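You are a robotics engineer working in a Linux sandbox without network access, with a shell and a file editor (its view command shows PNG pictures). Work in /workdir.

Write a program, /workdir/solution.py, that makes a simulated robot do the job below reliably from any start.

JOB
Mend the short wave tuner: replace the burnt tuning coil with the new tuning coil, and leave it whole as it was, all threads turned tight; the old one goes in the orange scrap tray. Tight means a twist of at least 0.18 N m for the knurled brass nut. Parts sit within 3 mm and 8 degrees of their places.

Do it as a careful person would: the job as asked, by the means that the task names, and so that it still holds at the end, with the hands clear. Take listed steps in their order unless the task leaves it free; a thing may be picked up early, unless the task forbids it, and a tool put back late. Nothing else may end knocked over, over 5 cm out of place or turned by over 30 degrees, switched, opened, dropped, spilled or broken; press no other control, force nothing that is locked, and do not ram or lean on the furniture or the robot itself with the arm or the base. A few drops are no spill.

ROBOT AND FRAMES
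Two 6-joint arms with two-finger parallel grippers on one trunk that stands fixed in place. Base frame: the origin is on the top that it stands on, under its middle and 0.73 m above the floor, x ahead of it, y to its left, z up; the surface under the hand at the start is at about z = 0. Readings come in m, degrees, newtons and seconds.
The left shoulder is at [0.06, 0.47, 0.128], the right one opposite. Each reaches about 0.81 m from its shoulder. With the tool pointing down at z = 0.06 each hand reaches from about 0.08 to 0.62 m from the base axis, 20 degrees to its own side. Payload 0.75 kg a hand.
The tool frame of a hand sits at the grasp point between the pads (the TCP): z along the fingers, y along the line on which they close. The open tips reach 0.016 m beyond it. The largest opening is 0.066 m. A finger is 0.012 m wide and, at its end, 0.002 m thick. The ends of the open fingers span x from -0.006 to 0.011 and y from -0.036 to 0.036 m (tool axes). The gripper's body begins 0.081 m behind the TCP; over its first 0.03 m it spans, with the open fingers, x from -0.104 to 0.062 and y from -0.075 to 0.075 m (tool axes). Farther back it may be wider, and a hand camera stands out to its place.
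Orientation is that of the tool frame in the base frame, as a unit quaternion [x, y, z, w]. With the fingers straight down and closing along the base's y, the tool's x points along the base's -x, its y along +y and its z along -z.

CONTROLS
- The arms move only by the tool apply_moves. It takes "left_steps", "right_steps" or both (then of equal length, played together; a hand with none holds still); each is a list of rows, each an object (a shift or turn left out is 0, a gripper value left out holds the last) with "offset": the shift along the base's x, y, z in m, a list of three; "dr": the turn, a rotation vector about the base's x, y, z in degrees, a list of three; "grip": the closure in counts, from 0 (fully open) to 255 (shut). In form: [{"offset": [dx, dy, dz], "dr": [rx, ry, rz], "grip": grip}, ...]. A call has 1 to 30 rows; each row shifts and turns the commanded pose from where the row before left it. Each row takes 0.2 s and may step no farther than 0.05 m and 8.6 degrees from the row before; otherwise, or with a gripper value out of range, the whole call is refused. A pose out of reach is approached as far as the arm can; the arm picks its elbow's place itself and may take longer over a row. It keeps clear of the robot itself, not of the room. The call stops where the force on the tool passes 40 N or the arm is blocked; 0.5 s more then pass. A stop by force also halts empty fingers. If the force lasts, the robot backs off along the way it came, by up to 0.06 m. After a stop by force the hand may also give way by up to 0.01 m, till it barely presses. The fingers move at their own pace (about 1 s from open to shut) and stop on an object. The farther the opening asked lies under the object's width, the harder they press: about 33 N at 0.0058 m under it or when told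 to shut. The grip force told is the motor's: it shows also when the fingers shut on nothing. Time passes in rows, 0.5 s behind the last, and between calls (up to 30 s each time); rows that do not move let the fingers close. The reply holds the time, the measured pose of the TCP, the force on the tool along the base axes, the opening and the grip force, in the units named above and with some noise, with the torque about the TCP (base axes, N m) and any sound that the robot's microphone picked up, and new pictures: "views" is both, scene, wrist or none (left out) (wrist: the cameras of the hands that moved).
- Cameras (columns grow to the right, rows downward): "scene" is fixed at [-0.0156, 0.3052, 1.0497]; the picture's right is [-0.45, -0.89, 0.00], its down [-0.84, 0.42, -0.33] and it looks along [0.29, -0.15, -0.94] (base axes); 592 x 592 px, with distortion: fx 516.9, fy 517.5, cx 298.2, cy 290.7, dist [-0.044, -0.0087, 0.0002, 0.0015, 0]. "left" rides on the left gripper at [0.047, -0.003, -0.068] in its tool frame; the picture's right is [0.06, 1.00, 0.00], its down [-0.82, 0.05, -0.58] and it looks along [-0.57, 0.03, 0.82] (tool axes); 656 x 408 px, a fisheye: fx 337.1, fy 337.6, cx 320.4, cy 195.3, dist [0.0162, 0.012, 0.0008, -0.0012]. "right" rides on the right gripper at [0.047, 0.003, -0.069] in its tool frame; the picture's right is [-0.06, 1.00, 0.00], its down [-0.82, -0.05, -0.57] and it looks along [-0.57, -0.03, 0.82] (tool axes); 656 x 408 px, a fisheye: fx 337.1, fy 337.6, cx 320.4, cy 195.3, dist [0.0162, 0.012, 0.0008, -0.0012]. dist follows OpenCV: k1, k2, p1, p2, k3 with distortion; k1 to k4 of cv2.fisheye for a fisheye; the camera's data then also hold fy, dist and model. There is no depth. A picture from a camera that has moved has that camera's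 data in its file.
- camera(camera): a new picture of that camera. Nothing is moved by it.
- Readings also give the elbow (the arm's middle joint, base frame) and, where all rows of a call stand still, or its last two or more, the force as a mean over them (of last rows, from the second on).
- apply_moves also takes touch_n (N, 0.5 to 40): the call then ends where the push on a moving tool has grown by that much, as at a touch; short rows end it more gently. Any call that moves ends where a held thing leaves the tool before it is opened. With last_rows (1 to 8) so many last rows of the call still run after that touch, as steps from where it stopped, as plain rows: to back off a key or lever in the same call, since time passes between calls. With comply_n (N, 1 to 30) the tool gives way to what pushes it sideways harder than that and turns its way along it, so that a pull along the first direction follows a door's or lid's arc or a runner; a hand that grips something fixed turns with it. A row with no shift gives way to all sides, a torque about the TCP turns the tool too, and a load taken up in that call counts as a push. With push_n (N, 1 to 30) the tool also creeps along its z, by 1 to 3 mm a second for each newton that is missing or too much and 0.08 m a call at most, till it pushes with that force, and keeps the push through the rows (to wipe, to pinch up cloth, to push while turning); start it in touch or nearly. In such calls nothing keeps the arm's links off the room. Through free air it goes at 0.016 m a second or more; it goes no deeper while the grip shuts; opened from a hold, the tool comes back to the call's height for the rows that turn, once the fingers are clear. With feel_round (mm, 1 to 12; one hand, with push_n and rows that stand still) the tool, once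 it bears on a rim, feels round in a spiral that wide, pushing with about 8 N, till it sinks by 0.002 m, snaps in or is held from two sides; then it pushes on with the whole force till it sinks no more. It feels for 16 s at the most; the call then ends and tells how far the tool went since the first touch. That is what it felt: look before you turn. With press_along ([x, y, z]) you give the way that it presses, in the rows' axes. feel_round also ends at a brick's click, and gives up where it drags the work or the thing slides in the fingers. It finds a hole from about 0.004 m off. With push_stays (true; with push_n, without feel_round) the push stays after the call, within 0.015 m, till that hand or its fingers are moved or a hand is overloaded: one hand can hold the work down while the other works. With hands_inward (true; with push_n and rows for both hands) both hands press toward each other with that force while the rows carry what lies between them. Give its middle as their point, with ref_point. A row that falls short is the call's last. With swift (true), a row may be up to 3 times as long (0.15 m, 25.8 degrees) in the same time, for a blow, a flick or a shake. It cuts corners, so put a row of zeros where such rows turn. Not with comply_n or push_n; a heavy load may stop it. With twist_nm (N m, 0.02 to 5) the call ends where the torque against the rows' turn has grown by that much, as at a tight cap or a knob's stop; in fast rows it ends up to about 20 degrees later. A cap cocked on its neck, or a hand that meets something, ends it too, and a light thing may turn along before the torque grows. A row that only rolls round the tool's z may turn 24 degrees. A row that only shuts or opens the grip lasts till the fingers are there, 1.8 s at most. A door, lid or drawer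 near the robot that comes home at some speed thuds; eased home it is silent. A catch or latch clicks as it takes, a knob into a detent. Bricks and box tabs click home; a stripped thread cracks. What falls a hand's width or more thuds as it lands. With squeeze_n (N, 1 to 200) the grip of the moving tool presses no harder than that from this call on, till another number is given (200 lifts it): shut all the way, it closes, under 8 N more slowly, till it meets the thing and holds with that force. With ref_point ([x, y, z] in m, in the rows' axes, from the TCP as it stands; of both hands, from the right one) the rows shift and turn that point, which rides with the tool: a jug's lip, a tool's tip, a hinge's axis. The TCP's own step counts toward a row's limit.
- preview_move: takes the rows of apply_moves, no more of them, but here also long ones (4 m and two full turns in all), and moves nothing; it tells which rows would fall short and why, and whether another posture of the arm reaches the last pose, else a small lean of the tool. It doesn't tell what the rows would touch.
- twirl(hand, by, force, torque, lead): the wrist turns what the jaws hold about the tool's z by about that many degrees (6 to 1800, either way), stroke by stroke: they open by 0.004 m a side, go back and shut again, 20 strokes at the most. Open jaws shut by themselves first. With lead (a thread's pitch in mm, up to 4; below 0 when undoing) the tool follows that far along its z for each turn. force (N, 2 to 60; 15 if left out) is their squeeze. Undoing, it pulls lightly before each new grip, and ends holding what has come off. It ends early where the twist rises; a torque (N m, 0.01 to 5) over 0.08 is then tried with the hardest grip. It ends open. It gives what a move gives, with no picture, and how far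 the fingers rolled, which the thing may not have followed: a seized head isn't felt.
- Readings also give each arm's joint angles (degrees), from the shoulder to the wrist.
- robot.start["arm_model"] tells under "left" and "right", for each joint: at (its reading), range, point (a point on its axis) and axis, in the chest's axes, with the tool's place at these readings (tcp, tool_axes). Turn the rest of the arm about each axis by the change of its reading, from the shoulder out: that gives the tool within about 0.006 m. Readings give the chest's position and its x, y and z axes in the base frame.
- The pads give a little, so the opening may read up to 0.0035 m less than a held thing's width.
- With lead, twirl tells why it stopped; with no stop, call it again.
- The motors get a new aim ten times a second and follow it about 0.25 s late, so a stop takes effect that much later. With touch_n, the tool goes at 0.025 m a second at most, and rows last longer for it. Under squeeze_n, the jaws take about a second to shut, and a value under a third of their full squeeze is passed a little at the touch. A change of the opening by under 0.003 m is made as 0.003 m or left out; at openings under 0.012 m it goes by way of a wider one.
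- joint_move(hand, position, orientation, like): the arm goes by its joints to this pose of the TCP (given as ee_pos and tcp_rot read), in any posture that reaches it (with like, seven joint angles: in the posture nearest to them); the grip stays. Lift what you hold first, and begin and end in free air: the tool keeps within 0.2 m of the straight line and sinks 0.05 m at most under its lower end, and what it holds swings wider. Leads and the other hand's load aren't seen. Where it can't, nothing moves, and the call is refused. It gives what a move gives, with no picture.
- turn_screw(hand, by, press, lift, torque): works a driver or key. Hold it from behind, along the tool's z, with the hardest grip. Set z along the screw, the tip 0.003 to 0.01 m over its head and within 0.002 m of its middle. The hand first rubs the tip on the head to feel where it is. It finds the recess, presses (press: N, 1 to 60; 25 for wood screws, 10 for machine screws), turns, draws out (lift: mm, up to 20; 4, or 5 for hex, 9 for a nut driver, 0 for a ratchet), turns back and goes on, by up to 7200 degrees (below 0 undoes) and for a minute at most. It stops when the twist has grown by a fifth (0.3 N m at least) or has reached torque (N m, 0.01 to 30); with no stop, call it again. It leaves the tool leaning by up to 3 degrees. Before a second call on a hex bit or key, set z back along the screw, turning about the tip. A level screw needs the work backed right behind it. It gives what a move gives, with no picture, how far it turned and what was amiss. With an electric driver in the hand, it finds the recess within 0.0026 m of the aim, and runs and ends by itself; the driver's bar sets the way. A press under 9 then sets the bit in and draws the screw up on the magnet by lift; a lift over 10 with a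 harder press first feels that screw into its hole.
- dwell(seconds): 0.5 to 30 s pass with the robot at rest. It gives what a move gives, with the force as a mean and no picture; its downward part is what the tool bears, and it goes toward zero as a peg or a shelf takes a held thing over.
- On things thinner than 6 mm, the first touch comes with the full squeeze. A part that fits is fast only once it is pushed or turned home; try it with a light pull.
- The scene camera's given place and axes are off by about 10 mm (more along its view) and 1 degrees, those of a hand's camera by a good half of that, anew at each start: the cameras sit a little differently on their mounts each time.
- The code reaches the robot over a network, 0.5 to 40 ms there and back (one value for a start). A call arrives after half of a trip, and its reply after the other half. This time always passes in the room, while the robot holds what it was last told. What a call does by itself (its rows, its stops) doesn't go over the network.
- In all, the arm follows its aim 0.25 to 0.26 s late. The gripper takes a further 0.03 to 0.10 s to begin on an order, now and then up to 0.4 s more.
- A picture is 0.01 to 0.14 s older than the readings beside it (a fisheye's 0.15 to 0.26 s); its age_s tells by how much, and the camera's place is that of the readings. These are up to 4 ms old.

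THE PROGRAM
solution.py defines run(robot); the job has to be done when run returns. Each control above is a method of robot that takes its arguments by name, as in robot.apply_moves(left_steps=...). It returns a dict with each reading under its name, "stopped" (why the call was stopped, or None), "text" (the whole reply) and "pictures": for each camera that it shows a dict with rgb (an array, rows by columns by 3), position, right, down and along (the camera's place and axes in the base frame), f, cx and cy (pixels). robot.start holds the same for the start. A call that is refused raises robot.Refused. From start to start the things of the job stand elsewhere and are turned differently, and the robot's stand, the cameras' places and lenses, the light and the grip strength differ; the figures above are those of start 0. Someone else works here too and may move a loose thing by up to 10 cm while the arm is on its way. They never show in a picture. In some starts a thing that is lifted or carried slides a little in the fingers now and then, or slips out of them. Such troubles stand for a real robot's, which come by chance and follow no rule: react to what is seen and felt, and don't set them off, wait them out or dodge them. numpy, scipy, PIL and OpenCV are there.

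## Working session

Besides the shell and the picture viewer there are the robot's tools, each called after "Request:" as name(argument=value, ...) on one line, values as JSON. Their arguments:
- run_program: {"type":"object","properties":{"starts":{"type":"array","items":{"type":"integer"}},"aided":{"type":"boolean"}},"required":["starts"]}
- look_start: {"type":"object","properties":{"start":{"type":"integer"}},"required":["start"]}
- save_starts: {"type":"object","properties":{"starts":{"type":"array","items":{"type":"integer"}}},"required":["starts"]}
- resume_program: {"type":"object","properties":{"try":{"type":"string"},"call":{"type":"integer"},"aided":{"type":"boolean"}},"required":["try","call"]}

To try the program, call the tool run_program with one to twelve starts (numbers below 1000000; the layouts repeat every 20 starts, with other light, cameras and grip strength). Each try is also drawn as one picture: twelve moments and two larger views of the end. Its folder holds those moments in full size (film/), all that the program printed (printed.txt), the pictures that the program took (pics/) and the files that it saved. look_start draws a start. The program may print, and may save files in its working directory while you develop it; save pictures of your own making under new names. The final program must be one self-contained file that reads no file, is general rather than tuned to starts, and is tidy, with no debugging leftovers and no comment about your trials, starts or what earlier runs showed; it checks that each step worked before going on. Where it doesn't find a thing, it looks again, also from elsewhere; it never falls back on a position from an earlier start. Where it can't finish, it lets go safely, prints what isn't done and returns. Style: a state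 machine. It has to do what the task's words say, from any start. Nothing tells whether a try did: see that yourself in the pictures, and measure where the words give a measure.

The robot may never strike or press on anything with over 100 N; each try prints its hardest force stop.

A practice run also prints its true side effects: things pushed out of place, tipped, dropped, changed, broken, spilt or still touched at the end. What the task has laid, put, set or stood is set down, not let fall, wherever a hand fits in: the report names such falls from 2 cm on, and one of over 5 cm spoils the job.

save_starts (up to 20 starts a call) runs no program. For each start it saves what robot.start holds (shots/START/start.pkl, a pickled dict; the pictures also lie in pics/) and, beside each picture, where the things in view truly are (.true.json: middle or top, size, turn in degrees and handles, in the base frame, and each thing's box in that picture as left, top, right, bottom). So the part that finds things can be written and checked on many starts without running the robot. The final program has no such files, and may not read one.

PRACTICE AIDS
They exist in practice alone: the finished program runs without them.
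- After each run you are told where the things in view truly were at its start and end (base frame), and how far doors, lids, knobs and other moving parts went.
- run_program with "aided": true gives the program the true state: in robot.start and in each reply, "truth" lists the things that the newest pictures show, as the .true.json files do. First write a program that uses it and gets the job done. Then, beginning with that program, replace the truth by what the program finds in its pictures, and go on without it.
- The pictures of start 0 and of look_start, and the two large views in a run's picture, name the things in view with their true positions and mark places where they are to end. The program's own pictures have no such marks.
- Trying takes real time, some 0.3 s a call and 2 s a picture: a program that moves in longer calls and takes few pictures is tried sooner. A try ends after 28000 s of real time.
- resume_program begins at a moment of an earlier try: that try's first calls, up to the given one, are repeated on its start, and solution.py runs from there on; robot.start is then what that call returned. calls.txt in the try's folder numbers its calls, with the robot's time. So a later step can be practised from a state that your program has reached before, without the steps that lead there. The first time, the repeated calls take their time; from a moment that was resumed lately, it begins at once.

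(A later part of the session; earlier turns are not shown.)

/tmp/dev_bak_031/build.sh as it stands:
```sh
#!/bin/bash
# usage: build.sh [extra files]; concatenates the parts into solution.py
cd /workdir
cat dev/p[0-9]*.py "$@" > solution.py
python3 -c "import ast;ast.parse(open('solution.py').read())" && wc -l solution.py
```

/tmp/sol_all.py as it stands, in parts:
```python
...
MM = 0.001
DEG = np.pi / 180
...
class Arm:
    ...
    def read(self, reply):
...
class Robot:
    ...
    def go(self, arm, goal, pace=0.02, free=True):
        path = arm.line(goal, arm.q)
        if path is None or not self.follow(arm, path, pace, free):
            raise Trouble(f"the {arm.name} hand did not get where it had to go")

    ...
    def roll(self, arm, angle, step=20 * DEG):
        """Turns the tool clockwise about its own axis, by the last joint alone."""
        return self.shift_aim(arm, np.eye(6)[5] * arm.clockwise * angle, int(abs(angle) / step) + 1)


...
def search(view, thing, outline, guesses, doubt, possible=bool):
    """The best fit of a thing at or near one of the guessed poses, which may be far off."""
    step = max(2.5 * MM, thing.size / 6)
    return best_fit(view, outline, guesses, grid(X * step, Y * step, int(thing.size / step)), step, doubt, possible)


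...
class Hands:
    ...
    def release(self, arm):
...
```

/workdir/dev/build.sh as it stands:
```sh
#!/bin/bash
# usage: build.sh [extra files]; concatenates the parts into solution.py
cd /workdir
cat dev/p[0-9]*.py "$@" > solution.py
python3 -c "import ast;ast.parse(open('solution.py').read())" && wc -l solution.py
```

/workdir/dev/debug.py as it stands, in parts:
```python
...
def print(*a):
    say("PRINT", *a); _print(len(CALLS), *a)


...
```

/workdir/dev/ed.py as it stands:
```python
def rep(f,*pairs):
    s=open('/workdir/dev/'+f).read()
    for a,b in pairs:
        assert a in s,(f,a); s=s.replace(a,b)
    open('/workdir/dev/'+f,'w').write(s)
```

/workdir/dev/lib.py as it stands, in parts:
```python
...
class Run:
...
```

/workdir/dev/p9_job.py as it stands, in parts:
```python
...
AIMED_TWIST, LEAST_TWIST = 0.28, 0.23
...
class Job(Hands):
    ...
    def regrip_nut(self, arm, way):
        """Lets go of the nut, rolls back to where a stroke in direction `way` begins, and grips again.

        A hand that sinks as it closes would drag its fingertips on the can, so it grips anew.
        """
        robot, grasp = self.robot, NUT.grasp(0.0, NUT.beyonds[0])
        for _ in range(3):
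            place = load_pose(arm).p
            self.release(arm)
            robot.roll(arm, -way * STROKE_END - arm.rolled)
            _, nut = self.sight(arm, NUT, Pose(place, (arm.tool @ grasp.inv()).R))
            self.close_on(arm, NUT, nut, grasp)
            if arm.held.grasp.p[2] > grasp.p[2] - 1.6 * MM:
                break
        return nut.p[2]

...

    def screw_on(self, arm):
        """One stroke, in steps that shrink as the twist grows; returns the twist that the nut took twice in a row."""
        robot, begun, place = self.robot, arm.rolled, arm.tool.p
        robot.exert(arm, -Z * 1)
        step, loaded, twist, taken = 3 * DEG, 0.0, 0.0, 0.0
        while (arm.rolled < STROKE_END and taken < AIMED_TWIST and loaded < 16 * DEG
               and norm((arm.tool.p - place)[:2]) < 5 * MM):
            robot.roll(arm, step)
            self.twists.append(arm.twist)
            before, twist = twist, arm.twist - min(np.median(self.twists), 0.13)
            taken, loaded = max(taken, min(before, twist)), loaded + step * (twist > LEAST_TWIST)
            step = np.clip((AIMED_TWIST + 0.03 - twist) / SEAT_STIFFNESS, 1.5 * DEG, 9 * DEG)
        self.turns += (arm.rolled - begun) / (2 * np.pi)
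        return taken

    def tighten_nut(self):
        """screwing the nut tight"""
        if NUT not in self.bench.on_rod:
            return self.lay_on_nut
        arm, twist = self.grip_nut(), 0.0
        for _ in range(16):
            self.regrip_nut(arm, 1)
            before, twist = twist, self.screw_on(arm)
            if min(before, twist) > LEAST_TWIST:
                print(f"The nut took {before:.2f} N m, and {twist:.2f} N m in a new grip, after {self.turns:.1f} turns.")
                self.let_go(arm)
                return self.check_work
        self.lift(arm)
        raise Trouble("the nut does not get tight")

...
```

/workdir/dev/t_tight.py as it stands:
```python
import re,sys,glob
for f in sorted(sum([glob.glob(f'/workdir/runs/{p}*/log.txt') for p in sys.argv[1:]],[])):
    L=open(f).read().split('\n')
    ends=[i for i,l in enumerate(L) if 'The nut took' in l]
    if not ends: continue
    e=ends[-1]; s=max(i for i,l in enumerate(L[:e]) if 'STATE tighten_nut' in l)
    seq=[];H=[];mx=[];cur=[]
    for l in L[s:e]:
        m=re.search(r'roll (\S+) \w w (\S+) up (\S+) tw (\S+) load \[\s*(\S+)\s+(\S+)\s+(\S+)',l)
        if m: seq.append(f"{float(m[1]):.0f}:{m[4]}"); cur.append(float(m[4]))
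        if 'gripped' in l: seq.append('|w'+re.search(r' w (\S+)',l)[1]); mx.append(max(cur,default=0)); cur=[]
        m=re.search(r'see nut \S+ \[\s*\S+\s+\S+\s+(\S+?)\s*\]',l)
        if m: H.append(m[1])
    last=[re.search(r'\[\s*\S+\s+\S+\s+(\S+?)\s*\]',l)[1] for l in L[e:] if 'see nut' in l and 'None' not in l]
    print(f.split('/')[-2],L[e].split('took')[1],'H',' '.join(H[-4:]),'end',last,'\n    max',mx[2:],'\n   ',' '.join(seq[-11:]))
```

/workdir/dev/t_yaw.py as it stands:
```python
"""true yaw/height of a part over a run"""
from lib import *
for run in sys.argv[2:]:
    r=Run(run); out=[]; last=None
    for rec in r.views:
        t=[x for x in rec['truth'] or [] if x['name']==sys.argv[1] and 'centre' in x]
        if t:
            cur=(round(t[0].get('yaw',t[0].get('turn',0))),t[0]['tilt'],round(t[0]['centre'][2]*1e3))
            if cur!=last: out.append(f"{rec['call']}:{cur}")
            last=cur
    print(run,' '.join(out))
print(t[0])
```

```bash
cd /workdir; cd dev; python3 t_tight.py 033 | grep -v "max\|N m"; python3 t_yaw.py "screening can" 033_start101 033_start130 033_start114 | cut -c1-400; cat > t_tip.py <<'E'
"""lowest fingertip over the can's top in each stroke / return of tighten_nut"""
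from lib import *
import re
for run in sys.argv[1:]:
    L=open(f'/workdir/runs/{run}/log.txt').read().split('\n'); s=max(i for i,l in enumerate(L) if 'STATE tighten_nut' in l); out=[]; xy=[]
    for l in L[s:]:
        m=re.search(r'(\d+) +roll (\S+) \w w (\S+) up (\S+) tw (\S+) (load|tool) \[\s*(\S+)\s+(\S+)\s+(\S+?)\s*\]',l)
        if m and m[6]=='tool':
            if xy: out.append(f"r{np.ptp(xy,axis=0).max()/2:.1f} up{np.mean(up):.1f}")
            out.append(f"| {m[1]}: tip {float(m[9])-17.1-128:.1f}"); xy=[]; up=[]
        elif m: xy.append((float(m[7]),float(m[8]))); up.append(float(m[4]))
    print(run,' '.join(out))
E
python3 t_tip.py 033_start101 033_start130 033_start114 033_start115 033_start125
```

```text
    9:0.16 7:0.21 6:0.08 9:0.02 9:0.35 2:0.37 2:0.39 |w24.2 3:0.06 9:0.43 2:0.48
    2:0.36 2:0.34 2:0.34 2:0.28 3:0.25 4:0.21 6:0.07 9:0.36 |w25.0 3:0.39 2:0.43
    2:0.33 2:0.37 2:0.42 |w25.3 |w25.3 3:0.27 4:0.23 5:0.14 8:-0.01 9:0.46 2:0.50
    9:0.11 9:0.09 9:0.06 9:0.09 9:0.19 6:0.22 5:0.35 2:0.38 |w24.1 3:0.41 2:0.50
    9:0.10 9:0.21 6:0.22 6:0.10 9:0.28 4:0.29 3:0.41 2:0.41 |w24.0 3:0.41 2:0.48
    9:0.07 9:0.08 9:0.08 9:0.16 8:0.29 3:0.34 2:0.38 2:0.38 |w23.8 3:0.40 2:0.45
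    9:0.12 9:0.09 9:0.08 9:0.20 6:0.28 4:0.31 3:0.42 2:0.48 |w23.8 3:0.51 2:0.54
    8:0.15 8:0.19 7:0.29 3:0.35 2:0.38 2:0.41 |w24.9 3:0.11 9:0.30 3:0.37 2:0.42
    9:0.09 9:0.07 9:0.11 9:0.21 6:0.30 3:0.35 2:0.40 2:0.43 |w25.2 3:0.39 2:0.41
    2:0.40 2:0.42 |w25.4 3:0.34 2:0.32 2:0.30 3:0.19 7:0.05 9:0.28 4:0.43 2:0.47
    6:0.06 9:0.25 4:0.35 2:0.35 2:0.36 2:0.37 |w25.1 3:0.16 7:0.08 9:0.43 2:0.50
    8:0.15 8:0.02 9:0.32 2:0.35 2:0.37 2:0.41 |w25.0 3:0.12 9:0.23 5:0.51 2:0.47
033_start101 1:(-90, 0, 92) 170:(-90, 0, 192) 173:(-90, 0, 91) 182:(-90, 0, 46) 351:(-90, 0, 91) 354:(-90, 0, 189) 358:(-90, 0, 111) 381:(-90, 3, 98) 394:(-89, 0, 92) 656:(-78, 0, 92) 702:(-28, 0, 92) 744:(3, 0, 92) 785:(37, 0, 92)
033_start130 1:(-90, 0, 92) 186:(-90, 1, 190) 189:(-90, 0, 88) 198:(-90, 0, 46) 388:(-90, 0, 91) 391:(-90, 0, 190) 395:(-90, 0, 113) 411:(-90, 1, 100) 423:(-90, 0, 92) 595:(-84, 0, 92) 638:(-79, 0, 92) 679:(-30, 0, 92) 721:(-11, 0, 92) 762:(84, 0, 92) 803:(-168, 0, 92)
033_start114 1:(-90, 0, 92) 165:(-91, 2, 190) 168:(-92, 0, 91) 178:(-92, 0, 46) 357:(-92, 0, 91) 360:(-91, 0, 191) 364:(-91, 0, 109) 389:(-92, 1, 99) 400:(-92, 0, 92) 619:(-89, 0, 92) 659:(-75, 0, 92) 706:(-61, 0, 92) 747:(-48, 0, 92) 789:(-35, 0, 92) 814:(-36, 0, 92)
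{'name': 'screening can', 'centre': [0.345, 0.059, 0.092], 'size': [0.052, 0.053, 0.072], 'yaw': -36.0, 'tilt': 0, 'foot_top_z': [0.056, 0.128]}
033_start101 | 464: tip 13.4 r0.7 up6.5 | 510: tip 6.5 | 518: tip 3.5 r0.3 up6.0 | 560: tip 7.3 r0.6 up6.2 | 602: tip 7.5 | 612: tip 3.5 r0.3 up6.2 | 654: tip 2.6 r0.6 up6.7 | 700: tip 2.5 r1.1 up7.1 | 742: tip 2.1 r0.7 up5.8 | 783: tip 1.2 r0.8 up7.9 | 811: tip 0.9
033_start130 | 501: tip 13.0 r0.7 up5.1 | 547: tip 6.1 r0.1 up6.6 | 593: tip 4.6 r0.6 up5.0 | 636: tip 6.3 r0.8 up6.1 | 677: tip 3.4 r0.7 up6.3 | 719: tip 2.9 r2.2 up6.3 | 760: tip 1.2 r0.7 up6.4 | 801: tip 2.0 r1.5 up6.2 | 838: tip 0.5
033_start114 | 482: tip 14.8 r0.2 up4.3 | 528: tip 8.0 r1.7 up5.6 | 573: tip 7.4 r1.4 up4.9 | 617: tip 5.6 r0.8 up5.0 | 657: tip 4.4 r0.2 up5.4 | 704: tip 4.3 r0.9 up5.0 | 745: tip 4.5 r1.1 up5.7 | 787: tip 4.0 r0.2 up7.1 | 812: tip 2.2
033_start115 | 471: tip 8.7 r1.2 up1.7 | 511: tip 7.7 r0.9 up2.9 | 556: tip 7.7 r2.8 up3.1 | 597: tip 8.1 r0.8 up2.6 | 642: tip 5.6 r0.8 up2.6 | 682: tip 4.9 r1.1 up3.1 | 724: tip 4.9 r0.5 up2.5 | 768: tip 5.4 r0.6 up5.0 | 801: tip 1.0
033_start125 | 480: tip 13.1 r0.7 up3.0 | 523: tip 9.0 r0.8 up3.6 | 563: tip 9.9 r0.3 up3.5 | 605: tip 7.0 r1.4 up3.2 | 646: tip 5.7 r0.4 up3.0 | 687: tip 3.9 r0.2 up3.9 | 728: tip 5.4 r0.3 up3.1 | 769: tip 4.4 r0.1 up4.3 | 794: tip 3.2
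```

View /workdir/runs/033_start101/film.png

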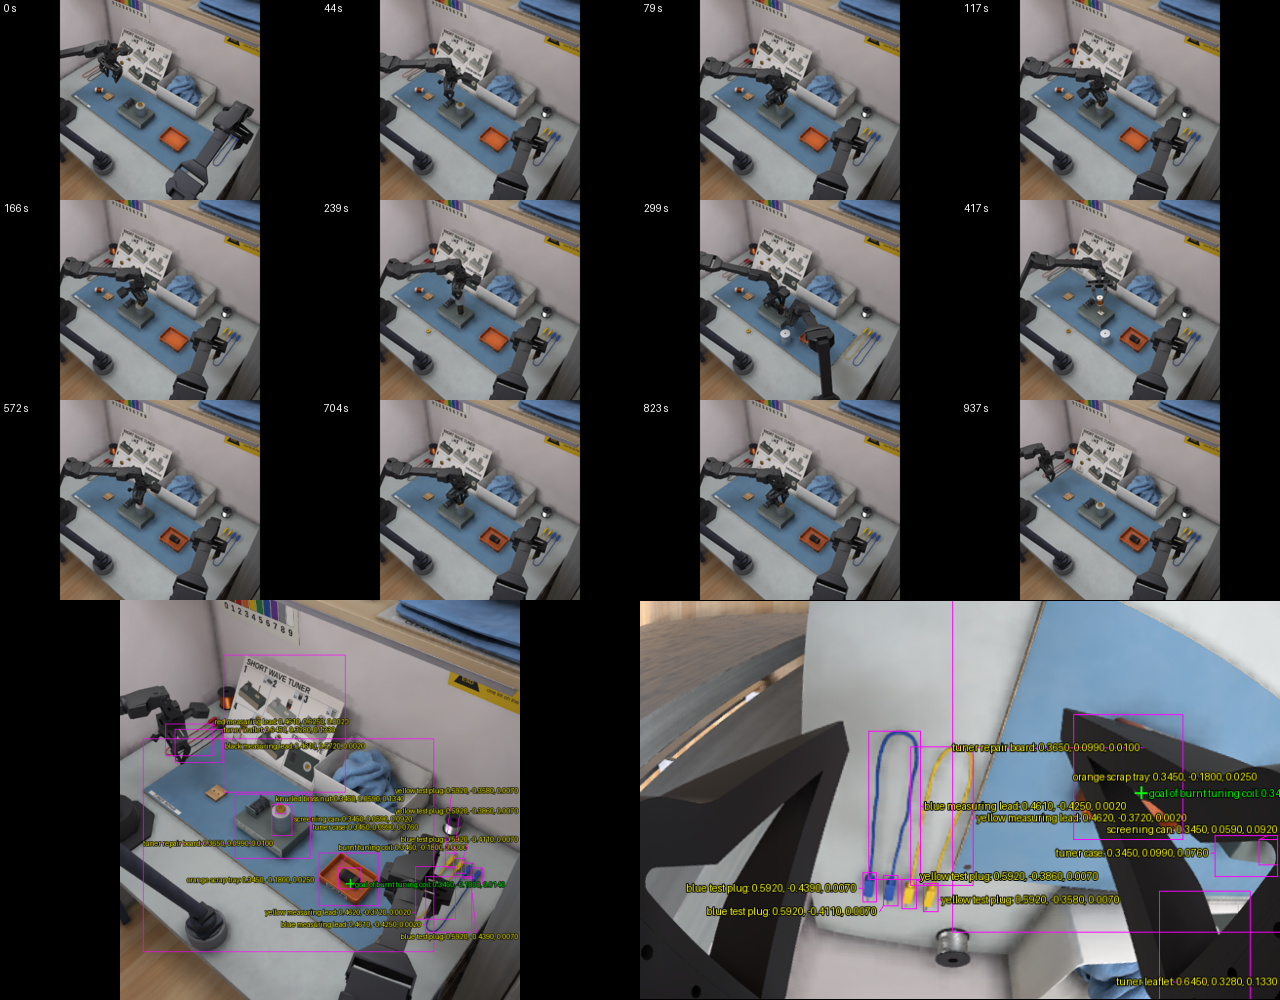

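```bash
cd /workdir/dev; cat > /tmp/e.py <<'E'
from ed import rep
rep('p9_job.py',
('''        A hand that sinks as it closes would drag its fingertips on the can, so it grips anew.
''','''        The fingertips must not drag on the can: they are raised after pressing down, and
        the hand grips anew if it sinks as it closes.
'''),
('''            self.release(arm)
            robot.roll(arm, -way''','''            self.release(arm)
            if way > 0:
                robot.go(arm, arm.tool + Z * 5 * MM, 0.006, free=False)
            robot.roll(arm, -way'''),
('def screw_on(self, arm):','def screw_on(self, arm, seated):'),
('step, loaded, twist, taken = 3 * DEG','step, loaded, twist, taken = 2 * DEG'),
('1.5 * DEG, 9 * DEG)','1 * DEG, (4 if seated or loaded else 9) * DEG)'),
('self.screw_on(arm)','self.screw_on(arm, twist > LEAST_TWIST)'))
E
PYTHONPATH=.:$PYTHONPATH python3 /tmp/e.py; cd ..; dev/build.sh dev/debug.py; dev/L 033_start126 225 250 150
```

```text
2302 solution.py
 228   feel 7.0 True 5 r w 30.4 up -1.7 tw 0.03 load [ -1.8   0.5 125.1]
 229 !! ['stopped in row 7 (right hand): the held thing left the tool; the commanded pose is now the measured one']
 229 PRINT Trouble in putting the burnt coil in the scrap tray: the burnt coil has left the fingers
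 229 STATE recover
 234   see burnt coil 77/0.80 [345.6 -45.2 126.9] rod err [ 1.9 -4.1  0.9] tilt 3/1
 234 STATE scrap_burnt_coil
 236   reset aim [ 0.   0.2  0.1  0.3 -0.1 -0.8]
 238   tuner True 1 127/0.95 rod moved in view [ 0.4  0.1 -0.7] err [ 3.2 -2.5  0. ] tilt 0/0
 238   see burnt coil 66/0.87 [347.4 -43.3 125.2] rod err [ 3.3 -2.9 -0.8] tilt 2/1
 241   see nut 74/0.85 [ 159.8 -126.7   13.3]  err [-0.1 -3.8 -0.2] tilt 1/0
 241   see can 103/0.73 [ 244.8 -169.6   82.2]  err [-0.5 -2.5  0.2] tilt 0/0
 241   see scrap tray 83/0.97 [ 346.3 -285.    -0. ]  err [ 1.3 -5.  -0. ] tilt 0/0
 241 plan burnt coil ('right', -55, array([ 74.8,  41.7,  65.3, -52.1,  91.3, -67.1]))
 245   tuner True 1 69/0.63 rod moved in view [-0.1 -0.4  0. ] err [ 3.2 -2.8  0. ] tilt 0/0
 245   see burnt coil 83/0.86 [347.5 -42.7 125. ] rod err [ 4.1 -3.6 -0.9] tilt 3/1
 249   settle 3 [-0.6 -0.   0.5  0.5  0.8 -0.1]
 250 gripped r w 30.0 up 0.5 tw -0.07 load [ -0.5   0.  125.1]
```

Request:
run_program(starts=[101,130,114,138,124,127,131,135], aided=true)

```text
start 101: the program ran to its end; ended at 916 s after 808 calls; force stops 0; side effects: none; picture: runs/034_start101/film.png
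truly, at the start (base frame, m): screening can middle [0.345, 0.06, 0.092], turned -90.0 degrees; new tuning coil middle [0.339, 0.415, 0.026], turned -175.0 degrees; knurled brass nut middle [0.345, 0.06, 0.134], turned -90.0 degrees; orange scrap tray top [0.345, -0.18, 0.014], turned -90.0 degrees; tuner case middle [0.345, 0.1, 0.076], turned -90.0 degrees; tuner repair board middle [0.365, 0.1, 0.01], turned -90.0 degrees; blue measuring lead middle [0.461, -0.425, 0.002]; yellow measuring lead middle [0.462, -0.372, 0.002]; tuner leaflet middle [0.645, 0.328, 0.133], turned -90.0 degrees; orange scrap tray middle [0.345, -0.18, 0.025], turned -90.0 degrees; blue test plug middle [0.592, -0.439, 0.007], turned -90.0 degrees; blue test plug middle [0.592, -0.411, 0.007], turned -90.0 degrees; yellow test plug middle [0.592, -0.386, 0.007], turned -90.0 degrees; yellow test plug middle [0.592, -0.358, 0.007], turned -90.0 degrees
truly, at the end (base frame, m): screening can middle [0.345, 0.06, 0.092], turned -91.0 degrees; knurled brass nut middle [0.344, 0.06, 0.134], turned -96.0 degrees; burnt tuning coil middle [0.343, -0.179, 0.03], turned -180.0 degrees; orange scrap tray top [0.345, -0.18, 0.014], turned -90.0 degrees; blue measuring lead middle [0.461, -0.425, 0.002]; yellow measuring lead middle [0.462, -0.372, 0.002]; orange scrap tray middle [0.345, -0.18, 0.025], turned -90.0 degrees; black measuring lead middle [0.461, 0.572, 0.002]; tuner case middle [0.344, 0.1, 0.076], turned -90.0 degrees; red measuring lead middle [0.461, 0.625, 0.002]; tuner repair board middle [0.365, 0.1, 0.01], turned -90.0 degrees; blue test plug middle [0.592, -0.411, 0.007], turned -90.0 degrees; yellow test plug middle [0.592, -0.386, 0.007], turned -90.0 degrees; blue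 test plug middle [0.592, -0.439, 0.007], turned -90.0 degrees; yellow test plug middle [0.592, -0.358, 0.007], turned -90.0 degrees; tuner leaflet middle [0.645, 0.328, 0.133], turned -90.0 degrees
800 The nut took 0.29 N m, and 0.30 N m in a new grip, after 6.1 turns.
808 The tuner is mended.

start 130: the program ran to its end; ended at 1003 s after 860 calls; force stops 0; side effects: none; picture: runs/034_start130/film.png
truly, at the start (base frame, m): screening can middle [0.345, -0.04, 0.092], turned -90.0 degrees; new tuning coil middle [0.294, 0.243, 0.026], turned 176.0 degrees; knurled brass nut middle [0.345, -0.04, 0.134], turned -90.0 degrees; orange scrap tray top [0.345, -0.28, 0.014], turned -90.0 degrees; tuner case middle [0.345, 0.0, 0.076], turned -90.0 degrees; tuner repair board middle [0.365, 0.0, 0.01], turned -90.0 degrees; orange scrap tray middle [0.345, -0.28, 0.025], turned -90.0 degrees; tuner leaflet middle [0.645, 0.228, 0.133], turned -90.0 degrees; blue antistatic t-shirt middle [0.635, -0.118, 0.049], its own corners (two of the hem, then the upper outer ends) [[0.543, -0.126, 0.01], [0.645, -0.098, 0.007], [0.554, -0.246, 0.017], [0.567, -0.058, 0.006]], the middle of its top edge [0.743, -0.149, 0.01], 12% lying open; washing basket middle [0.643, -0.14, 0.06], turned -90.0 degrees; yellow measuring lead middle [0.462, -0.472, 0.002]
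truly, at the end (base frame, m): screening can middle [0.34, -0.044, 0.092], turned -16.0 degrees; new tuning coil middle [0.34, -0.044, 0.088], turned 88.0 degrees; knurled brass nut middle [0.34, -0.044, 0.134], turned -99.0 degrees; burnt tuning coil middle [0.34, -0.283, 0.03], turned -179.0 degrees; orange scrap tray top [0.345, -0.28, 0.014], turned -90.0 degrees; orange scrap tray middle [0.345, -0.28, 0.025], turned -90.0 degrees; black measuring lead middle [0.461, 0.472, 0.002]; yellow measuring lead middle [0.462, -0.472, 0.002]; red measuring lead middle [0.461, 0.525, 0.002]; blue measuring lead middle [0.461, -0.525, 0.002]; yellow test plug middle [0.592, -0.458, 0.007], turned -90.0 degrees; black test plug middle [0.592, 0.458, 0.007], turned -90.0 degrees; yellow test plug middle [0.592, -0.486, 0.007], turned -90.0 degrees; black test plug middle [0.592, 0.486, 0.007], turned -90.0 degrees; blue test plug middle [0.592, -0.511, 0.007], turned -90.0 degrees; red test plug middle [0.592, 0.511, 0.007], turned -90.0 degrees
852 The nut took 0.29 N m, and 0.28 N m in a new grip, after 6.1 turns.
860 The tuner is mended.

start 114: the program ran to its end; ended at 902 s after 798 calls; force stops 0; side effects: none; picture: runs/034_start114/film.png
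truly, at the start (base frame, m): screening can middle [0.345, 0.06, 0.092], turned -90.0 degrees; new tuning coil middle [0.279, 0.228, 0.026], turned -174.0 degrees; knurled brass nut middle [0.345, 0.06, 0.134], turned -90.0 degrees; orange scrap tray top [0.345, -0.18, 0.014], turned -90.0 degrees; orange scrap tray middle [0.345, -0.18, 0.025], turned -90.0 degrees; tuner case middle [0.345, 0.1, 0.076], turned -90.0 degrees; tuner repair board middle [0.365, 0.1, 0.01], turned -90.0 degrees; blue antistatic t-shirt middle [0.635, -0.018, 0.049], its own corners (two of the hem, then the upper outer ends) [[0.543, -0.026, 0.01], [0.645, 0.002, 0.007], [0.554, -0.146, 0.017], [0.567, 0.042, 0.006]], the middle of its top edge [0.743, -0.049, 0.01], 12% lying open; washing basket middle [0.643, -0.04, 0.06], turned -90.0 degrees; yellow measuring lead middle [0.462, -0.372, 0.002]; tuner leaflet middle [0.645, 0.328, 0.133], turned -90.0 degrees; blue measuring lead middle [0.461, -0.425, 0.002]; yellow test plug middle [0.592, -0.358, 0.007], turned -90.0 degrees
truly, at the end (base frame, m): screening can middle [0.343, 0.059, 0.092], turned -90.0 degrees; knurled brass nut middle [0.344, 0.059, 0.134], turned -91.0 degrees; burnt tuning coil middle [0.345, -0.181, 0.03], turned 0.0 degrees; orange scrap tray top [0.345, -0.18, 0.014], turned -90.0 degrees; blue measuring lead middle [0.461, -0.425, 0.002]; yellow measuring lead middle [0.462, -0.372, 0.002]; orange scrap tray middle [0.345, -0.18, 0.025], turned -90.0 degrees; black measuring lead middle [0.461, 0.572, 0.002]; tuner case middle [0.344, 0.099, 0.076], turned -90.0 degrees; red measuring lead middle [0.461, 0.625, 0.002]; tuner repair board middle [0.365, 0.1, 0.01], turned -90.0 degrees; blue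 test plug middle [0.592, -0.411, 0.007], turned -90.0 degrees; yellow test plug middle [0.592, -0.386, 0.007], turned -90.0 degrees; blue test plug middle [0.592, -0.439, 0.007], turned -90.0 degrees; yellow test plug middle [0.592, -0.358, 0.007], turned -90.0 degrees; tuner leaflet middle [0.645, 0.328, 0.133], turned -90.0 degrees
790 The nut took 0.31 N m, and 0.33 N m in a new grip, after 6.1 turns.
798 The tuner is mended.

start 138: the program ran to its end; ended at 1004 s after 840 calls; force stops 0; side effects: none; picture: runs/034_start138/film.png
truly, at the start (base frame, m): screening can middle [0.345, 0.06, 0.092], turned -90.0 degrees; new tuning coil middle [0.273, 0.232, 0.026], turned -174.0 degrees; knurled brass nut middle [0.345, 0.06, 0.134], turned -90.0 degrees; orange scrap tray top [0.345, -0.18, 0.014], turned -90.0 degrees; tuner case middle [0.345, 0.1, 0.076], turned -90.0 degrees; tuner repair board middle [0.365, 0.1, 0.01], turned -90.0 degrees; orange scrap tray middle [0.345, -0.18, 0.025], turned -90.0 degrees; tuner leaflet middle [0.645, 0.328, 0.133], turned -90.0 degrees; blue antistatic t-shirt middle [0.635, -0.017, 0.049], its own corners (two of the hem, then the upper outer ends) [[0.543, -0.026, 0.01], [0.645, 0.002, 0.007], [0.554, -0.146, 0.017], [0.567, 0.042, 0.006]], the middle of its top edge [0.743, -0.049, 0.01], 12% lying open; washing basket middle [0.643, -0.04, 0.06], turned -90.0 degrees; yellow measuring lead middle [0.462, -0.372, 0.002]
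truly, at the end (base frame, m): screening can middle [0.345, 0.059, 0.092], turned -89.0 degrees; knurled brass nut middle [0.345, 0.059, 0.134], turned -63.0 degrees; burnt tuning coil middle [0.339, -0.181, 0.03], turned 180.0 degrees; orange scrap tray top [0.345, -0.181, 0.014], turned -90.0 degrees; blue measuring lead middle [0.461, -0.425, 0.002]; yellow measuring lead middle [0.462, -0.372, 0.002]; orange scrap tray middle [0.345, -0.181, 0.025], turned -90.0 degrees; black measuring lead middle [0.461, 0.572, 0.002]; tuner case middle [0.345, 0.099, 0.076], turned -90.0 degrees; red measuring lead middle [0.461, 0.625, 0.002]; tuner repair board middle [0.365, 0.099, 0.01], turned -90.0 degrees; blue test plug middle [0.592, -0.411, 0.007], turned -90.0 degrees; yellow test plug middle [0.592, -0.386, 0.007], turned -90.0 degrees; blue test plug middle [0.592, -0.439, 0.007], turned -90.0 degrees; yellow test plug middle [0.592, -0.358, 0.007], turned -90.0 degrees; tuner leaflet middle [0.645, 0.328, 0.133], turned -90.0 degrees
361 Trouble in putting the can back: the left hand did not get where it had to go
365 Trouble in getting the hands free and finding what is lost: the left hand cannot put the can down as it holds it
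832 The nut took 0.28 N m, and 0.35 N m in a new grip, after 6.1 turns.
840 The tuner is mended.

start 124: the program ran to its end; ended at 947 s after 810 calls; force stops 0; side effects: none; picture: runs/034_start124/film.png
truly, at the start (base frame, m): screening can middle [0.345, 0.06, 0.092], turned -90.0 degrees; new tuning coil middle [0.27, 0.275, 0.026], turned 177.0 degrees; knurled brass nut middle [0.345, 0.06, 0.134], turned -90.0 degrees; orange scrap tray top [0.345, -0.18, 0.014], turned -90.0 degrees; tuner case middle [0.345, 0.1, 0.076], turned -90.0 degrees; orange scrap tray middle [0.345, -0.18, 0.025], turned -90.0 degrees; tuner repair board middle [0.365, 0.1, 0.01], turned -90.0 degrees; tuner leaflet middle [0.645, 0.328, 0.133], turned -90.0 degrees; blue antistatic t-shirt middle [0.635, -0.018, 0.049], its own corners (two of the hem, then the upper outer ends) [[0.543, -0.026, 0.01], [0.645, 0.002, 0.007], [0.554, -0.146, 0.017], [0.567, 0.042, 0.006]], the middle of its top edge [0.743, -0.049, 0.01], 12% lying open; washing basket middle [0.643, -0.04, 0.06], turned -90.0 degrees; black measuring lead middle [0.461, 0.572, 0.002]
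truly, at the end (base frame, m): screening can middle [0.346, 0.059, 0.092], turned -91.0 degrees; knurled brass nut middle [0.345, 0.059, 0.134], turned -48.0 degrees; burnt tuning coil middle [0.339, -0.183, 0.03], turned -179.0 degrees; orange scrap tray top [0.345, -0.181, 0.014], turned -90.0 degrees; blue measuring lead middle [0.461, -0.425, 0.002]; yellow measuring lead middle [0.462, -0.372, 0.002]; orange scrap tray middle [0.345, -0.181, 0.025], turned -90.0 degrees; black measuring lead middle [0.461, 0.572, 0.002]; tuner case middle [0.345, 0.099, 0.076], turned -90.0 degrees; red measuring lead middle [0.461, 0.625, 0.002]; tuner repair board middle [0.365, 0.099, 0.01], turned -90.0 degrees; blue test plug middle [0.592, -0.411, 0.007], turned -90.0 degrees; yellow test plug middle [0.592, -0.386, 0.007], turned -90.0 degrees; blue test plug middle [0.592, -0.439, 0.007], turned -90.0 degrees; yellow test plug middle [0.592, -0.358, 0.007], turned -90.0 degrees; tuner leaflet middle [0.645, 0.328, 0.133], turned -90.0 degrees
802 The nut took 0.28 N m, and 0.28 N m in a new grip, after 6.1 turns.
810 The tuner is mended.

start 127: the program ran to its end; ended at 956 s after 826 calls; force stops 0; side effects: none; picture: runs/034_start127/film.png
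truly, at the start (base frame, m): screening can middle [0.345, 0.01, 0.092], turned -90.0 degrees; new tuning coil middle [0.346, 0.378, 0.026], turned 179.0 degrees; knurled brass nut middle [0.345, 0.01, 0.134], turned -90.0 degrees; orange scrap tray top [0.345, -0.23, 0.014], turned -90.0 degrees; tuner case middle [0.345, 0.05, 0.076], turned -90.0 degrees; orange scrap tray middle [0.345, -0.23, 0.025], turned -90.0 degrees; tuner repair board middle [0.365, 0.05, 0.01], turned -90.0 degrees; blue antistatic t-shirt middle [0.635, -0.068, 0.049], its own corners (two of the hem, then the upper outer ends) [[0.543, -0.076, 0.01], [0.645, -0.048, 0.007], [0.554, -0.196, 0.017], [0.567, -0.008, 0.006]], the middle of its top edge [0.743, -0.099, 0.01], 12% lying open; tuner leaflet middle [0.645, 0.278, 0.133], turned -90.0 degrees; washing basket middle [0.643, -0.09, 0.06], turned -90.0 degrees; yellow measuring lead middle [0.462, -0.422, 0.002]
truly, at the end (base frame, m): screening can middle [0.344, 0.009, 0.092], turned -96.0 degrees; knurled brass nut middle [0.344, 0.01, 0.134], turned -158.0 degrees; burnt tuning coil middle [0.343, -0.233, 0.03], turned 180.0 degrees; orange scrap tray top [0.345, -0.23, 0.014], turned -90.0 degrees; orange scrap tray middle [0.345, -0.23, 0.025], turned -90.0 degrees; yellow measuring lead middle [0.462, -0.422, 0.002]; blue measuring lead middle [0.461, -0.475, 0.002]; black measuring lead middle [0.461, 0.522, 0.002]; red measuring lead middle [0.461, 0.575, 0.002]; yellow test plug middle [0.592, -0.408, 0.007], turned -90.0 degrees; yellow test plug middle [0.592, -0.436, 0.007], turned -90.0 degrees; blue test plug middle [0.592, -0.461, 0.007], turned -90.0 degrees; black test plug middle [0.592, 0.508, 0.007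], turned -90.0 degrees; blue test plug middle [0.592, -0.489, 0.007], turned -90.0 degrees; tuner case middle [0.344, 0.05, 0.076], turned -90.0 degrees; black test plug middle [0.592, 0.536, 0.007], turned -90.0 degrees
818 The nut took 0.31 N m, and 0.32 N m in a new grip, after 6.1 turns.
826 The tuner is mended.

start 131: the program ran to its end; ended at 1026 s after 878 calls; force stops 0; side effects: none; picture: runs/034_start131/film.png
truly, at the start (base frame, m): screening can middle [0.345, -0.04, 0.092], turned -90.0 degrees; new tuning coil middle [0.384, 0.281, 0.026], turned 176.0 degrees; knurled brass nut middle [0.345, -0.04, 0.134], turned -90.0 degrees; orange scrap tray top [0.345, -0.28, 0.014], turned -90.0 degrees; tuner case middle [0.345, 0.0, 0.076], turned -90.0 degrees; orange scrap tray middle [0.345, -0.28, 0.025], turned -90.0 degrees; tuner repair board middle [0.365, 0.0, 0.01], turned -90.0 degrees; tuner leaflet middle [0.645, 0.228, 0.133], turned -90.0 degrees; blue antistatic t-shirt middle [0.635, -0.118, 0.049], its own corners (two of the hem, then the upper outer ends) [[0.543, -0.126, 0.01], [0.645, -0.098, 0.007], [0.554, -0.246, 0.017], [0.567, -0.058, 0.006]], the middle of its top edge [0.743, -0.149, 0.01], 12% lying open; washing basket middle [0.643, -0.14, 0.06], turned -90.0 degrees; yellow measuring lead middle [0.462, -0.472, 0.002]
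truly, at the end (base frame, m): screening can middle [0.344, -0.041, 0.092], turned -91.0 degrees; new tuning coil middle [0.345, -0.041, 0.088], turned 90.0 degrees; knurled brass nut middle [0.345, -0.041, 0.134], turned 142.0 degrees; burnt tuning coil middle [0.347, -0.28, 0.03], turned 179.0 degrees; orange scrap tray top [0.345, -0.28, 0.014], turned -90.0 degrees; orange scrap tray middle [0.345, -0.28, 0.025], turned -90.0 degrees; yellow measuring lead middle [0.462, -0.472, 0.002]; black measuring lead middle [0.461, 0.472, 0.002]; blue measuring lead middle [0.461, -0.525, 0.002]; red measuring lead middle [0.461, 0.525, 0.002]; yellow test plug middle [0.592, -0.458, 0.007], turned -90.0 degrees; black test plug middle [0.592, 0.458, 0.007], turned -90.0 degrees; yellow test plug middle [0.592, -0.486, 0.007], turned -90.0 degrees; black test plug middle [0.592, 0.486, 0.007], turned -90.0 degrees; blue test plug middle [0.592, -0.511, 0.007], turned -90.0 degrees; red test plug middle [0.592, 0.511, 0.007], turned -90.0 degrees
386 Trouble in putting the nut on the rod: the nut is not where it was
404 Trouble in putting the nut on the rod: the right hand did not get where it had to go
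870 The nut took 0.29 N m, and 0.29 N m in a new grip, after 6.1 turns.
878 The tuner is mended.

start 135: the program ran to its end; ended at 1046 s after 894 calls; force stops 0; side effects: none; picture: runs/034_start135/film.png
truly, at the start (base frame, m): screening can middle [0.345, -0.09, 0.092], turned -90.0 degrees; new tuning coil middle [0.329, 0.136, 0.026], turned -114.0 degrees; knurled brass nut middle [0.345, -0.09, 0.134], turned -90.0 degrees; orange scrap tray top [0.345, -0.33, 0.014], turned -90.0 degrees; tuner case middle [0.345, -0.05, 0.076], turned -90.0 degrees; tuner repair board middle [0.365, -0.05, 0.01], turned -90.0 degrees; orange scrap tray middle [0.345, -0.33, 0.025], turned -90.0 degrees; blue antistatic t-shirt middle [0.635, -0.168, 0.049], its own corners (two of the hem, then the upper outer ends) [[0.543, -0.176, 0.01], [0.645, -0.148, 0.007], [0.554, -0.296, 0.017], [0.567, -0.108, 0.006]], the middle of its top edge [0.743, -0.199, 0.01], 12% lying open; washing basket middle [0.643, -0.19, 0.06], turned -90.0 degrees; tuner leaflet middle [0.645, 0.178, 0.133], turned -90.0 degrees
truly, at the end (base frame, m): screening can middle [0.345, -0.091, 0.092], turned -90.0 degrees; new tuning coil middle [0.344, -0.091, 0.088], turned -89.0 degrees; knurled brass nut middle [0.344, -0.091, 0.134], turned -63.0 degrees; burnt tuning coil middle [0.345, -0.333, 0.03], turned -1.0 degrees; orange scrap tray top [0.345, -0.331, 0.014], turned -90.0 degrees; orange scrap tray middle [0.345, -0.331, 0.025], turned -90.0 degrees; black measuring lead middle [0.461, 0.422, 0.002]; red measuring lead middle [0.461, 0.475, 0.002]; yellow measuring lead middle [0.462, -0.522, 0.002]; blue measuring lead middle [0.461, -0.575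, 0.002]; black test plug middle [0.592, 0.436, 0.007], turned -90.0 degrees; red test plug middle [0.592, 0.461, 0.007], turned -90.0 degrees; red test plug middle [0.592, 0.489, 0.007], turned -90.0 degrees; yellow test plug middle [0.592, -0.508, 0.007], turned -90.0 degrees; tuner case middle [0.345, -0.051, 0.076], turned -90.0 degrees; yellow test plug middle [0.592, -0.536, 0.007], turned -90.0 degrees
13 Trouble in finding the tuner, the tray and the new coil: the left hand did not get where it had to go
886 The nut took 0.31 N m, and 0.33 N m in a new grip, after 6.2 turns.
894 The tuner is mended.
```

```bash
cd /workdir; cd dev; ./L 034_start138 352 385 190; echo; ./L 034_start131 392 412 190; echo; ./L 034_start135 1 22 190
```

```text
 355   feel 7.0 True 4 l w 52.8 up -2.3 tw -0.03 load [-100.  -123.1   93.3]
 358   hold True 4 94/0.93 change [ 0.4 -0.  -0.5 -0.3 -0.1 -0. ] err [-0.2  1.6  1.9] tilt 0/0
 361   hold True 9 65/0.90 change [ -0.1   0.3  71.5   0.  179.6  -0.9] err [0.2 3.2 1.1] tilt 180/1
 361   tuner True 1 55/0.95 rod moved in view [ 0.8 -0.5 -0.6] err [0.4 1.2 0. ] tilt 0/0
 361 PRINT Trouble in putting the can back: the left hand did not get where it had to go
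 361 STATE recover
 365   hold True 4 90/0.89 change [   0.5   -0.4  -71.8   -0.  -179.8    0.9] err [-1.3  2.9 -0.5] tilt 1/1
 365 PRINT Trouble in getting the hands free and finding what is lost: the left hand cannot put the can down as it holds it
 365 STATE recover
 369   hold True 4 92/0.91 change [0. 0. 0. 0. 0. 0.] err [-0.4  2.2  2.6] tilt 0/0
 369   see scrap tray 19/0.86 None  
 372   feel -10.5 False 2 l w 52.8 up 5.7 tw 0.05 load [-101.  -123.    84.9]
 372 lowered 2.9 l w 52.8 up 5.7 tw 0.05 load [-101.  -123.    84.9]
 373   exert [0. 0. 0.] l w 52.8 up 2.1 tw -0.01 load [-101.3 -121.8   84.6]
 375 STATE put_on_can
 379   see scrap tray 57/0.84 [ 349.5 -178.3   -0. ]  err [4.5 1.7 0. ] tilt 0/0
 379   see burnt coil 47/0.75 [ 339.1 -148.7   30.8]  err [-0.1  1.3  1.8] tilt 92/90
 379   see can 105/0.81 [243.9 -60.   82. ]  err [-0.   2.1  0. ] tilt 0/0
 379 plan can ('left', 0, array([70.5, 47.7, 45.8,  2. , 85.6, -2.6]))
 383   see can 106/0.85 [244.  -60.7  84.3]  err [-0.   1.1  2.3] tilt 0/0

 396   see nut 73/0.81 [109.5 -76.   14.1]  err [-0.4  2.   0.6] tilt 1/0
 397   settle 0 [ 0.   0.  -0.7 -0.1 -0.2 -0.1]
 398 gripped r w 25.1 up 0.0 tw 0.00 load [-237.   -35.    14.1]
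 401   feel 7.0 True 3 r w 25.1 up -2.1 tw 0.02 load [-237.9  -32.5   20.8]
 404   hold True 4 56/1.00 change [-1.  -0.2 -0.5  0.   5.6  0. ] err [-0.9  3.   1.1] tilt 5/0
 404 PRINT Trouble in putting the nut on the rod: the right hand did not get where it had to go
 404 STATE recover
 409   hold True 4 53/1.00 change [ 0.1  0.  -0.1  0.2  0.8  0.2] err [-0.2  2.5  1.3] tilt 1/5
 412   feel -9.4 False 2 r w 24.7 up 7.2 tw 0.03 load [-185.4  -78.8   14.6]
 412 lowered 1.6 r w 24.7 up 7.2 tw 0.03 load [-185.4  -78.8   14.6]

   1   tuner True 5 93/0.62 rod moved in view [347.  -90.8 -10.8] err [-5.4 -1.1  0. ] tilt 0/0
   2   tuner True 1 96/0.60 rod moved in view [-12.8   8.9   1.9] err [-1.8 -3.4  0. ] tilt 0/0
   6   tuner True 1 144/0.83 rod moved in view [-1.5 -2.1  1.7] err [-0.2 -3.2  0. ] tilt 0/0
   9   tuner True 1 101/0.62 rod moved in view [-0.  -0.2  0.3] err [ 0.7 -4.   0. ] tilt 0/0
  12   tuner True 1 112/0.78 rod moved in view [ 0.2 -0.3 -0.5] err [ 1.4 -4.4  0. ] tilt 0/0
  13 !! ['stops so far: 1', 'stopped in row 27 (left hand): the arm was blocked; the commanded pose is now the measured one']
  13 PRINT Trouble in finding the tuner, the tray and the new coil: the left hand did not get where it had to go
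  13 STATE recover
  13 STATE survey
  14 !! ['stops so far: 1']
  15   tuner False 7 29/0.15 rod moved in view [0. 0. 0.] err [ 1.4 -4.4  0. ] tilt 0/0
  16   tuner False 7 49/0.23 rod moved in view [0. 0. 0.] 
  17 !! ['stops so far: 1']
  18 !! ['stops so far: 1']
  19 !! ['stops so far: 1']
  19   reset aim [  1.7 -31.8  62.8  -0.2 -43.3   0.4]
  20 !! ['stops so far: 1']
  21   tuner True 1 147/0.89 rod moved in view [ 3.3  7.  -8. ] err [-3.8 -3.3  0. ] tilt 0/0
  22 !! ['stops so far: 1']
```

```bash
cd /workdir/dev; python3 - <<'E'
from lib import *
for run in ('034_start130',):
    r=Run(run); last=None; out=[]
    for rec in r.views:
        t=[x for x in rec['truth'] or [] if x['name']=='tuner case' and 'centre' in x]
        if t:
            cur=(round(t[0]['centre'][0]*1e3),round(t[0]['centre'][1]*1e3),t[0]['yaw'])
            if cur!=last: out.append(f"{rec['call']}:{cur}")
            last=cur
    print(run,*out)
E
python3 t_yaw.py "screening can" 034_start130 | head -1; python3 t_tip.py 034_start130 034_start101 034_start114 034_start127; grep -n "STATE" ../runs/034_start130/log.txt | cut -d: -f2 | tr '\n' ';'; python3 t_tight.py 034 | grep -v "max\|N m"
```

```text
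034_start130 1:(345, 0, -90.0) 110:(342, -3, -92.0) 129:(341, -4, -93.0) 145:(341, -3, -93.0) 204:(341, -4, -93.0)
034_start130 1:(-90, 0, 92) 110:(-92, 0, 92) 129:(-93, 0, 92) 177:(-92, 2, 192) 180:(-14, 1, 90) 189:(-14, 0, 46) 390:(-14, 0, 92) 393:(-16, 0, 191) 397:(-16, 0, 110) 414:(-17, 1, 98) 426:(-16, 0, 92)
034_start130 | 496: tip 18.1 r0.2 up4.9 | 541: tip 17.3 r1.4 up4.8 | 588: tip 13.9 r0.2 up5.3 | 631: tip 11.6 r0.2 up5.8 | 677: tip 11.7 r1.4 up4.2 | 720: tip 9.0 r0.2 up5.0 | 766: tip 8.2 r1.4 up3.8 | 812: tip 7.8 r0.8 up7.2 | 841: tip 8.2
034_start101 | 445: tip 15.2 r1.6 up1.7 | 491: tip 15.0 r0.6 up0.9 | 534: tip 12.0 r1.0 up1.6 | 581: tip 16.4 r0.1 up1.9 | 624: tip 16.2 r0.3 up1.4 | 670: tip 15.0 r0.7 up1.9 | 715: tip 13.0 r0.4 up2.2 | 757: tip 13.2 r0.8 up2.0 | 782: tip 14.1
034_start114 | 441: tip 19.3 r1.6 up4.0 | 487: tip 15.2 r0.2 up4.2 | 530: tip 17.5 r1.0 up2.9 | 574: tip 14.3 r0.3 up3.5 | 622: tip 13.9 r0.4 up2.1 | 667: tip 13.3 r1.9 up3.0 | 710: tip 12.0 r3.1 up2.9 | 753: tip 12.5 r0.5 up2.0 | 778: tip 9.8
034_start127 | 464: tip 12.5 r0.9 up4.0 | 509: tip 10.7 | 519: tip 10.8 r0.2 up2.1 | 563: tip 9.3 r0.7 up2.5 | 608: tip 12.4 r0.5 up3.5 | 651: tip 6.9 r0.2 up2.3 | 696: tip 5.4 r1.1 up2.2 | 739: tip 4.1 r1.2 up2.4 | 781: tip 6.4 r1.1 up3.7 | 808: tip 3.8
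   0 STATE survey;  29 STATE take_off_nut; 154 STATE take_off_nut; 158 STATE take_off_can; 186 STATE take_off_can; 189 STATE unplug_burnt_coil; 219 STATE scrap_burnt_coil; 253 STATE scrap_burnt_coil; 257 STATE lay_on_new_coil; 339 STATE lay_on_new_coil; 343 STATE plug_new_coil; 372 STATE put_on_can; 423 STATE put_on_can; 426 STATE lay_on_nut; 480 STATE lay_on_nut; 484 STATE tighten_nut; 855 STATE check_work;    1:0.37 |w25.4 2:0.30 3:0.26 4:0.22 4:0.14 4:0.05 4:0.11 4:0.34 2:0.38 1:0.43
    6:0.23 5:0.39 1:0.38 |w25.4 2:0.18 4:0.05 4:0.08 4:0.09 4:0.22 4:0.41 1:0.40
    2:0.36 1:0.35 |w25.4 2:0.29 3:0.26 4:0.21 4:0.15 4:0.05 4:0.09 4:0.35 1:0.39
    9:0.06 9:0.06 9:0.14 8:0.19 6:-0.01 9:0.10 9:0.37 1:0.39 |w23.8 2:0.45 1:0.39
    9:0.09 9:0.18 7:0.24 5:0.34 2:0.37 1:0.39 |w24.2 2:0.05 4:0.17 4:0.37 1:0.38
    |w23.6 2:0.05 9:0.09 9:0.08 9:0.23 5:0.25 4:0.36 1:0.40 |w23.9 2:0.36 1:0.41
    9:0.11 9:0.17 7:0.24 5:0.33 2:0.39 1:0.39 |w23.9 2:0.04 4:0.25 4:0.44 1:0.41
    9:0.10 9:0.05 9:0.09 9:0.09 9:0.23 5:0.31 3:0.36 1:0.37 |w24.4 2:0.43 1:0.46
```

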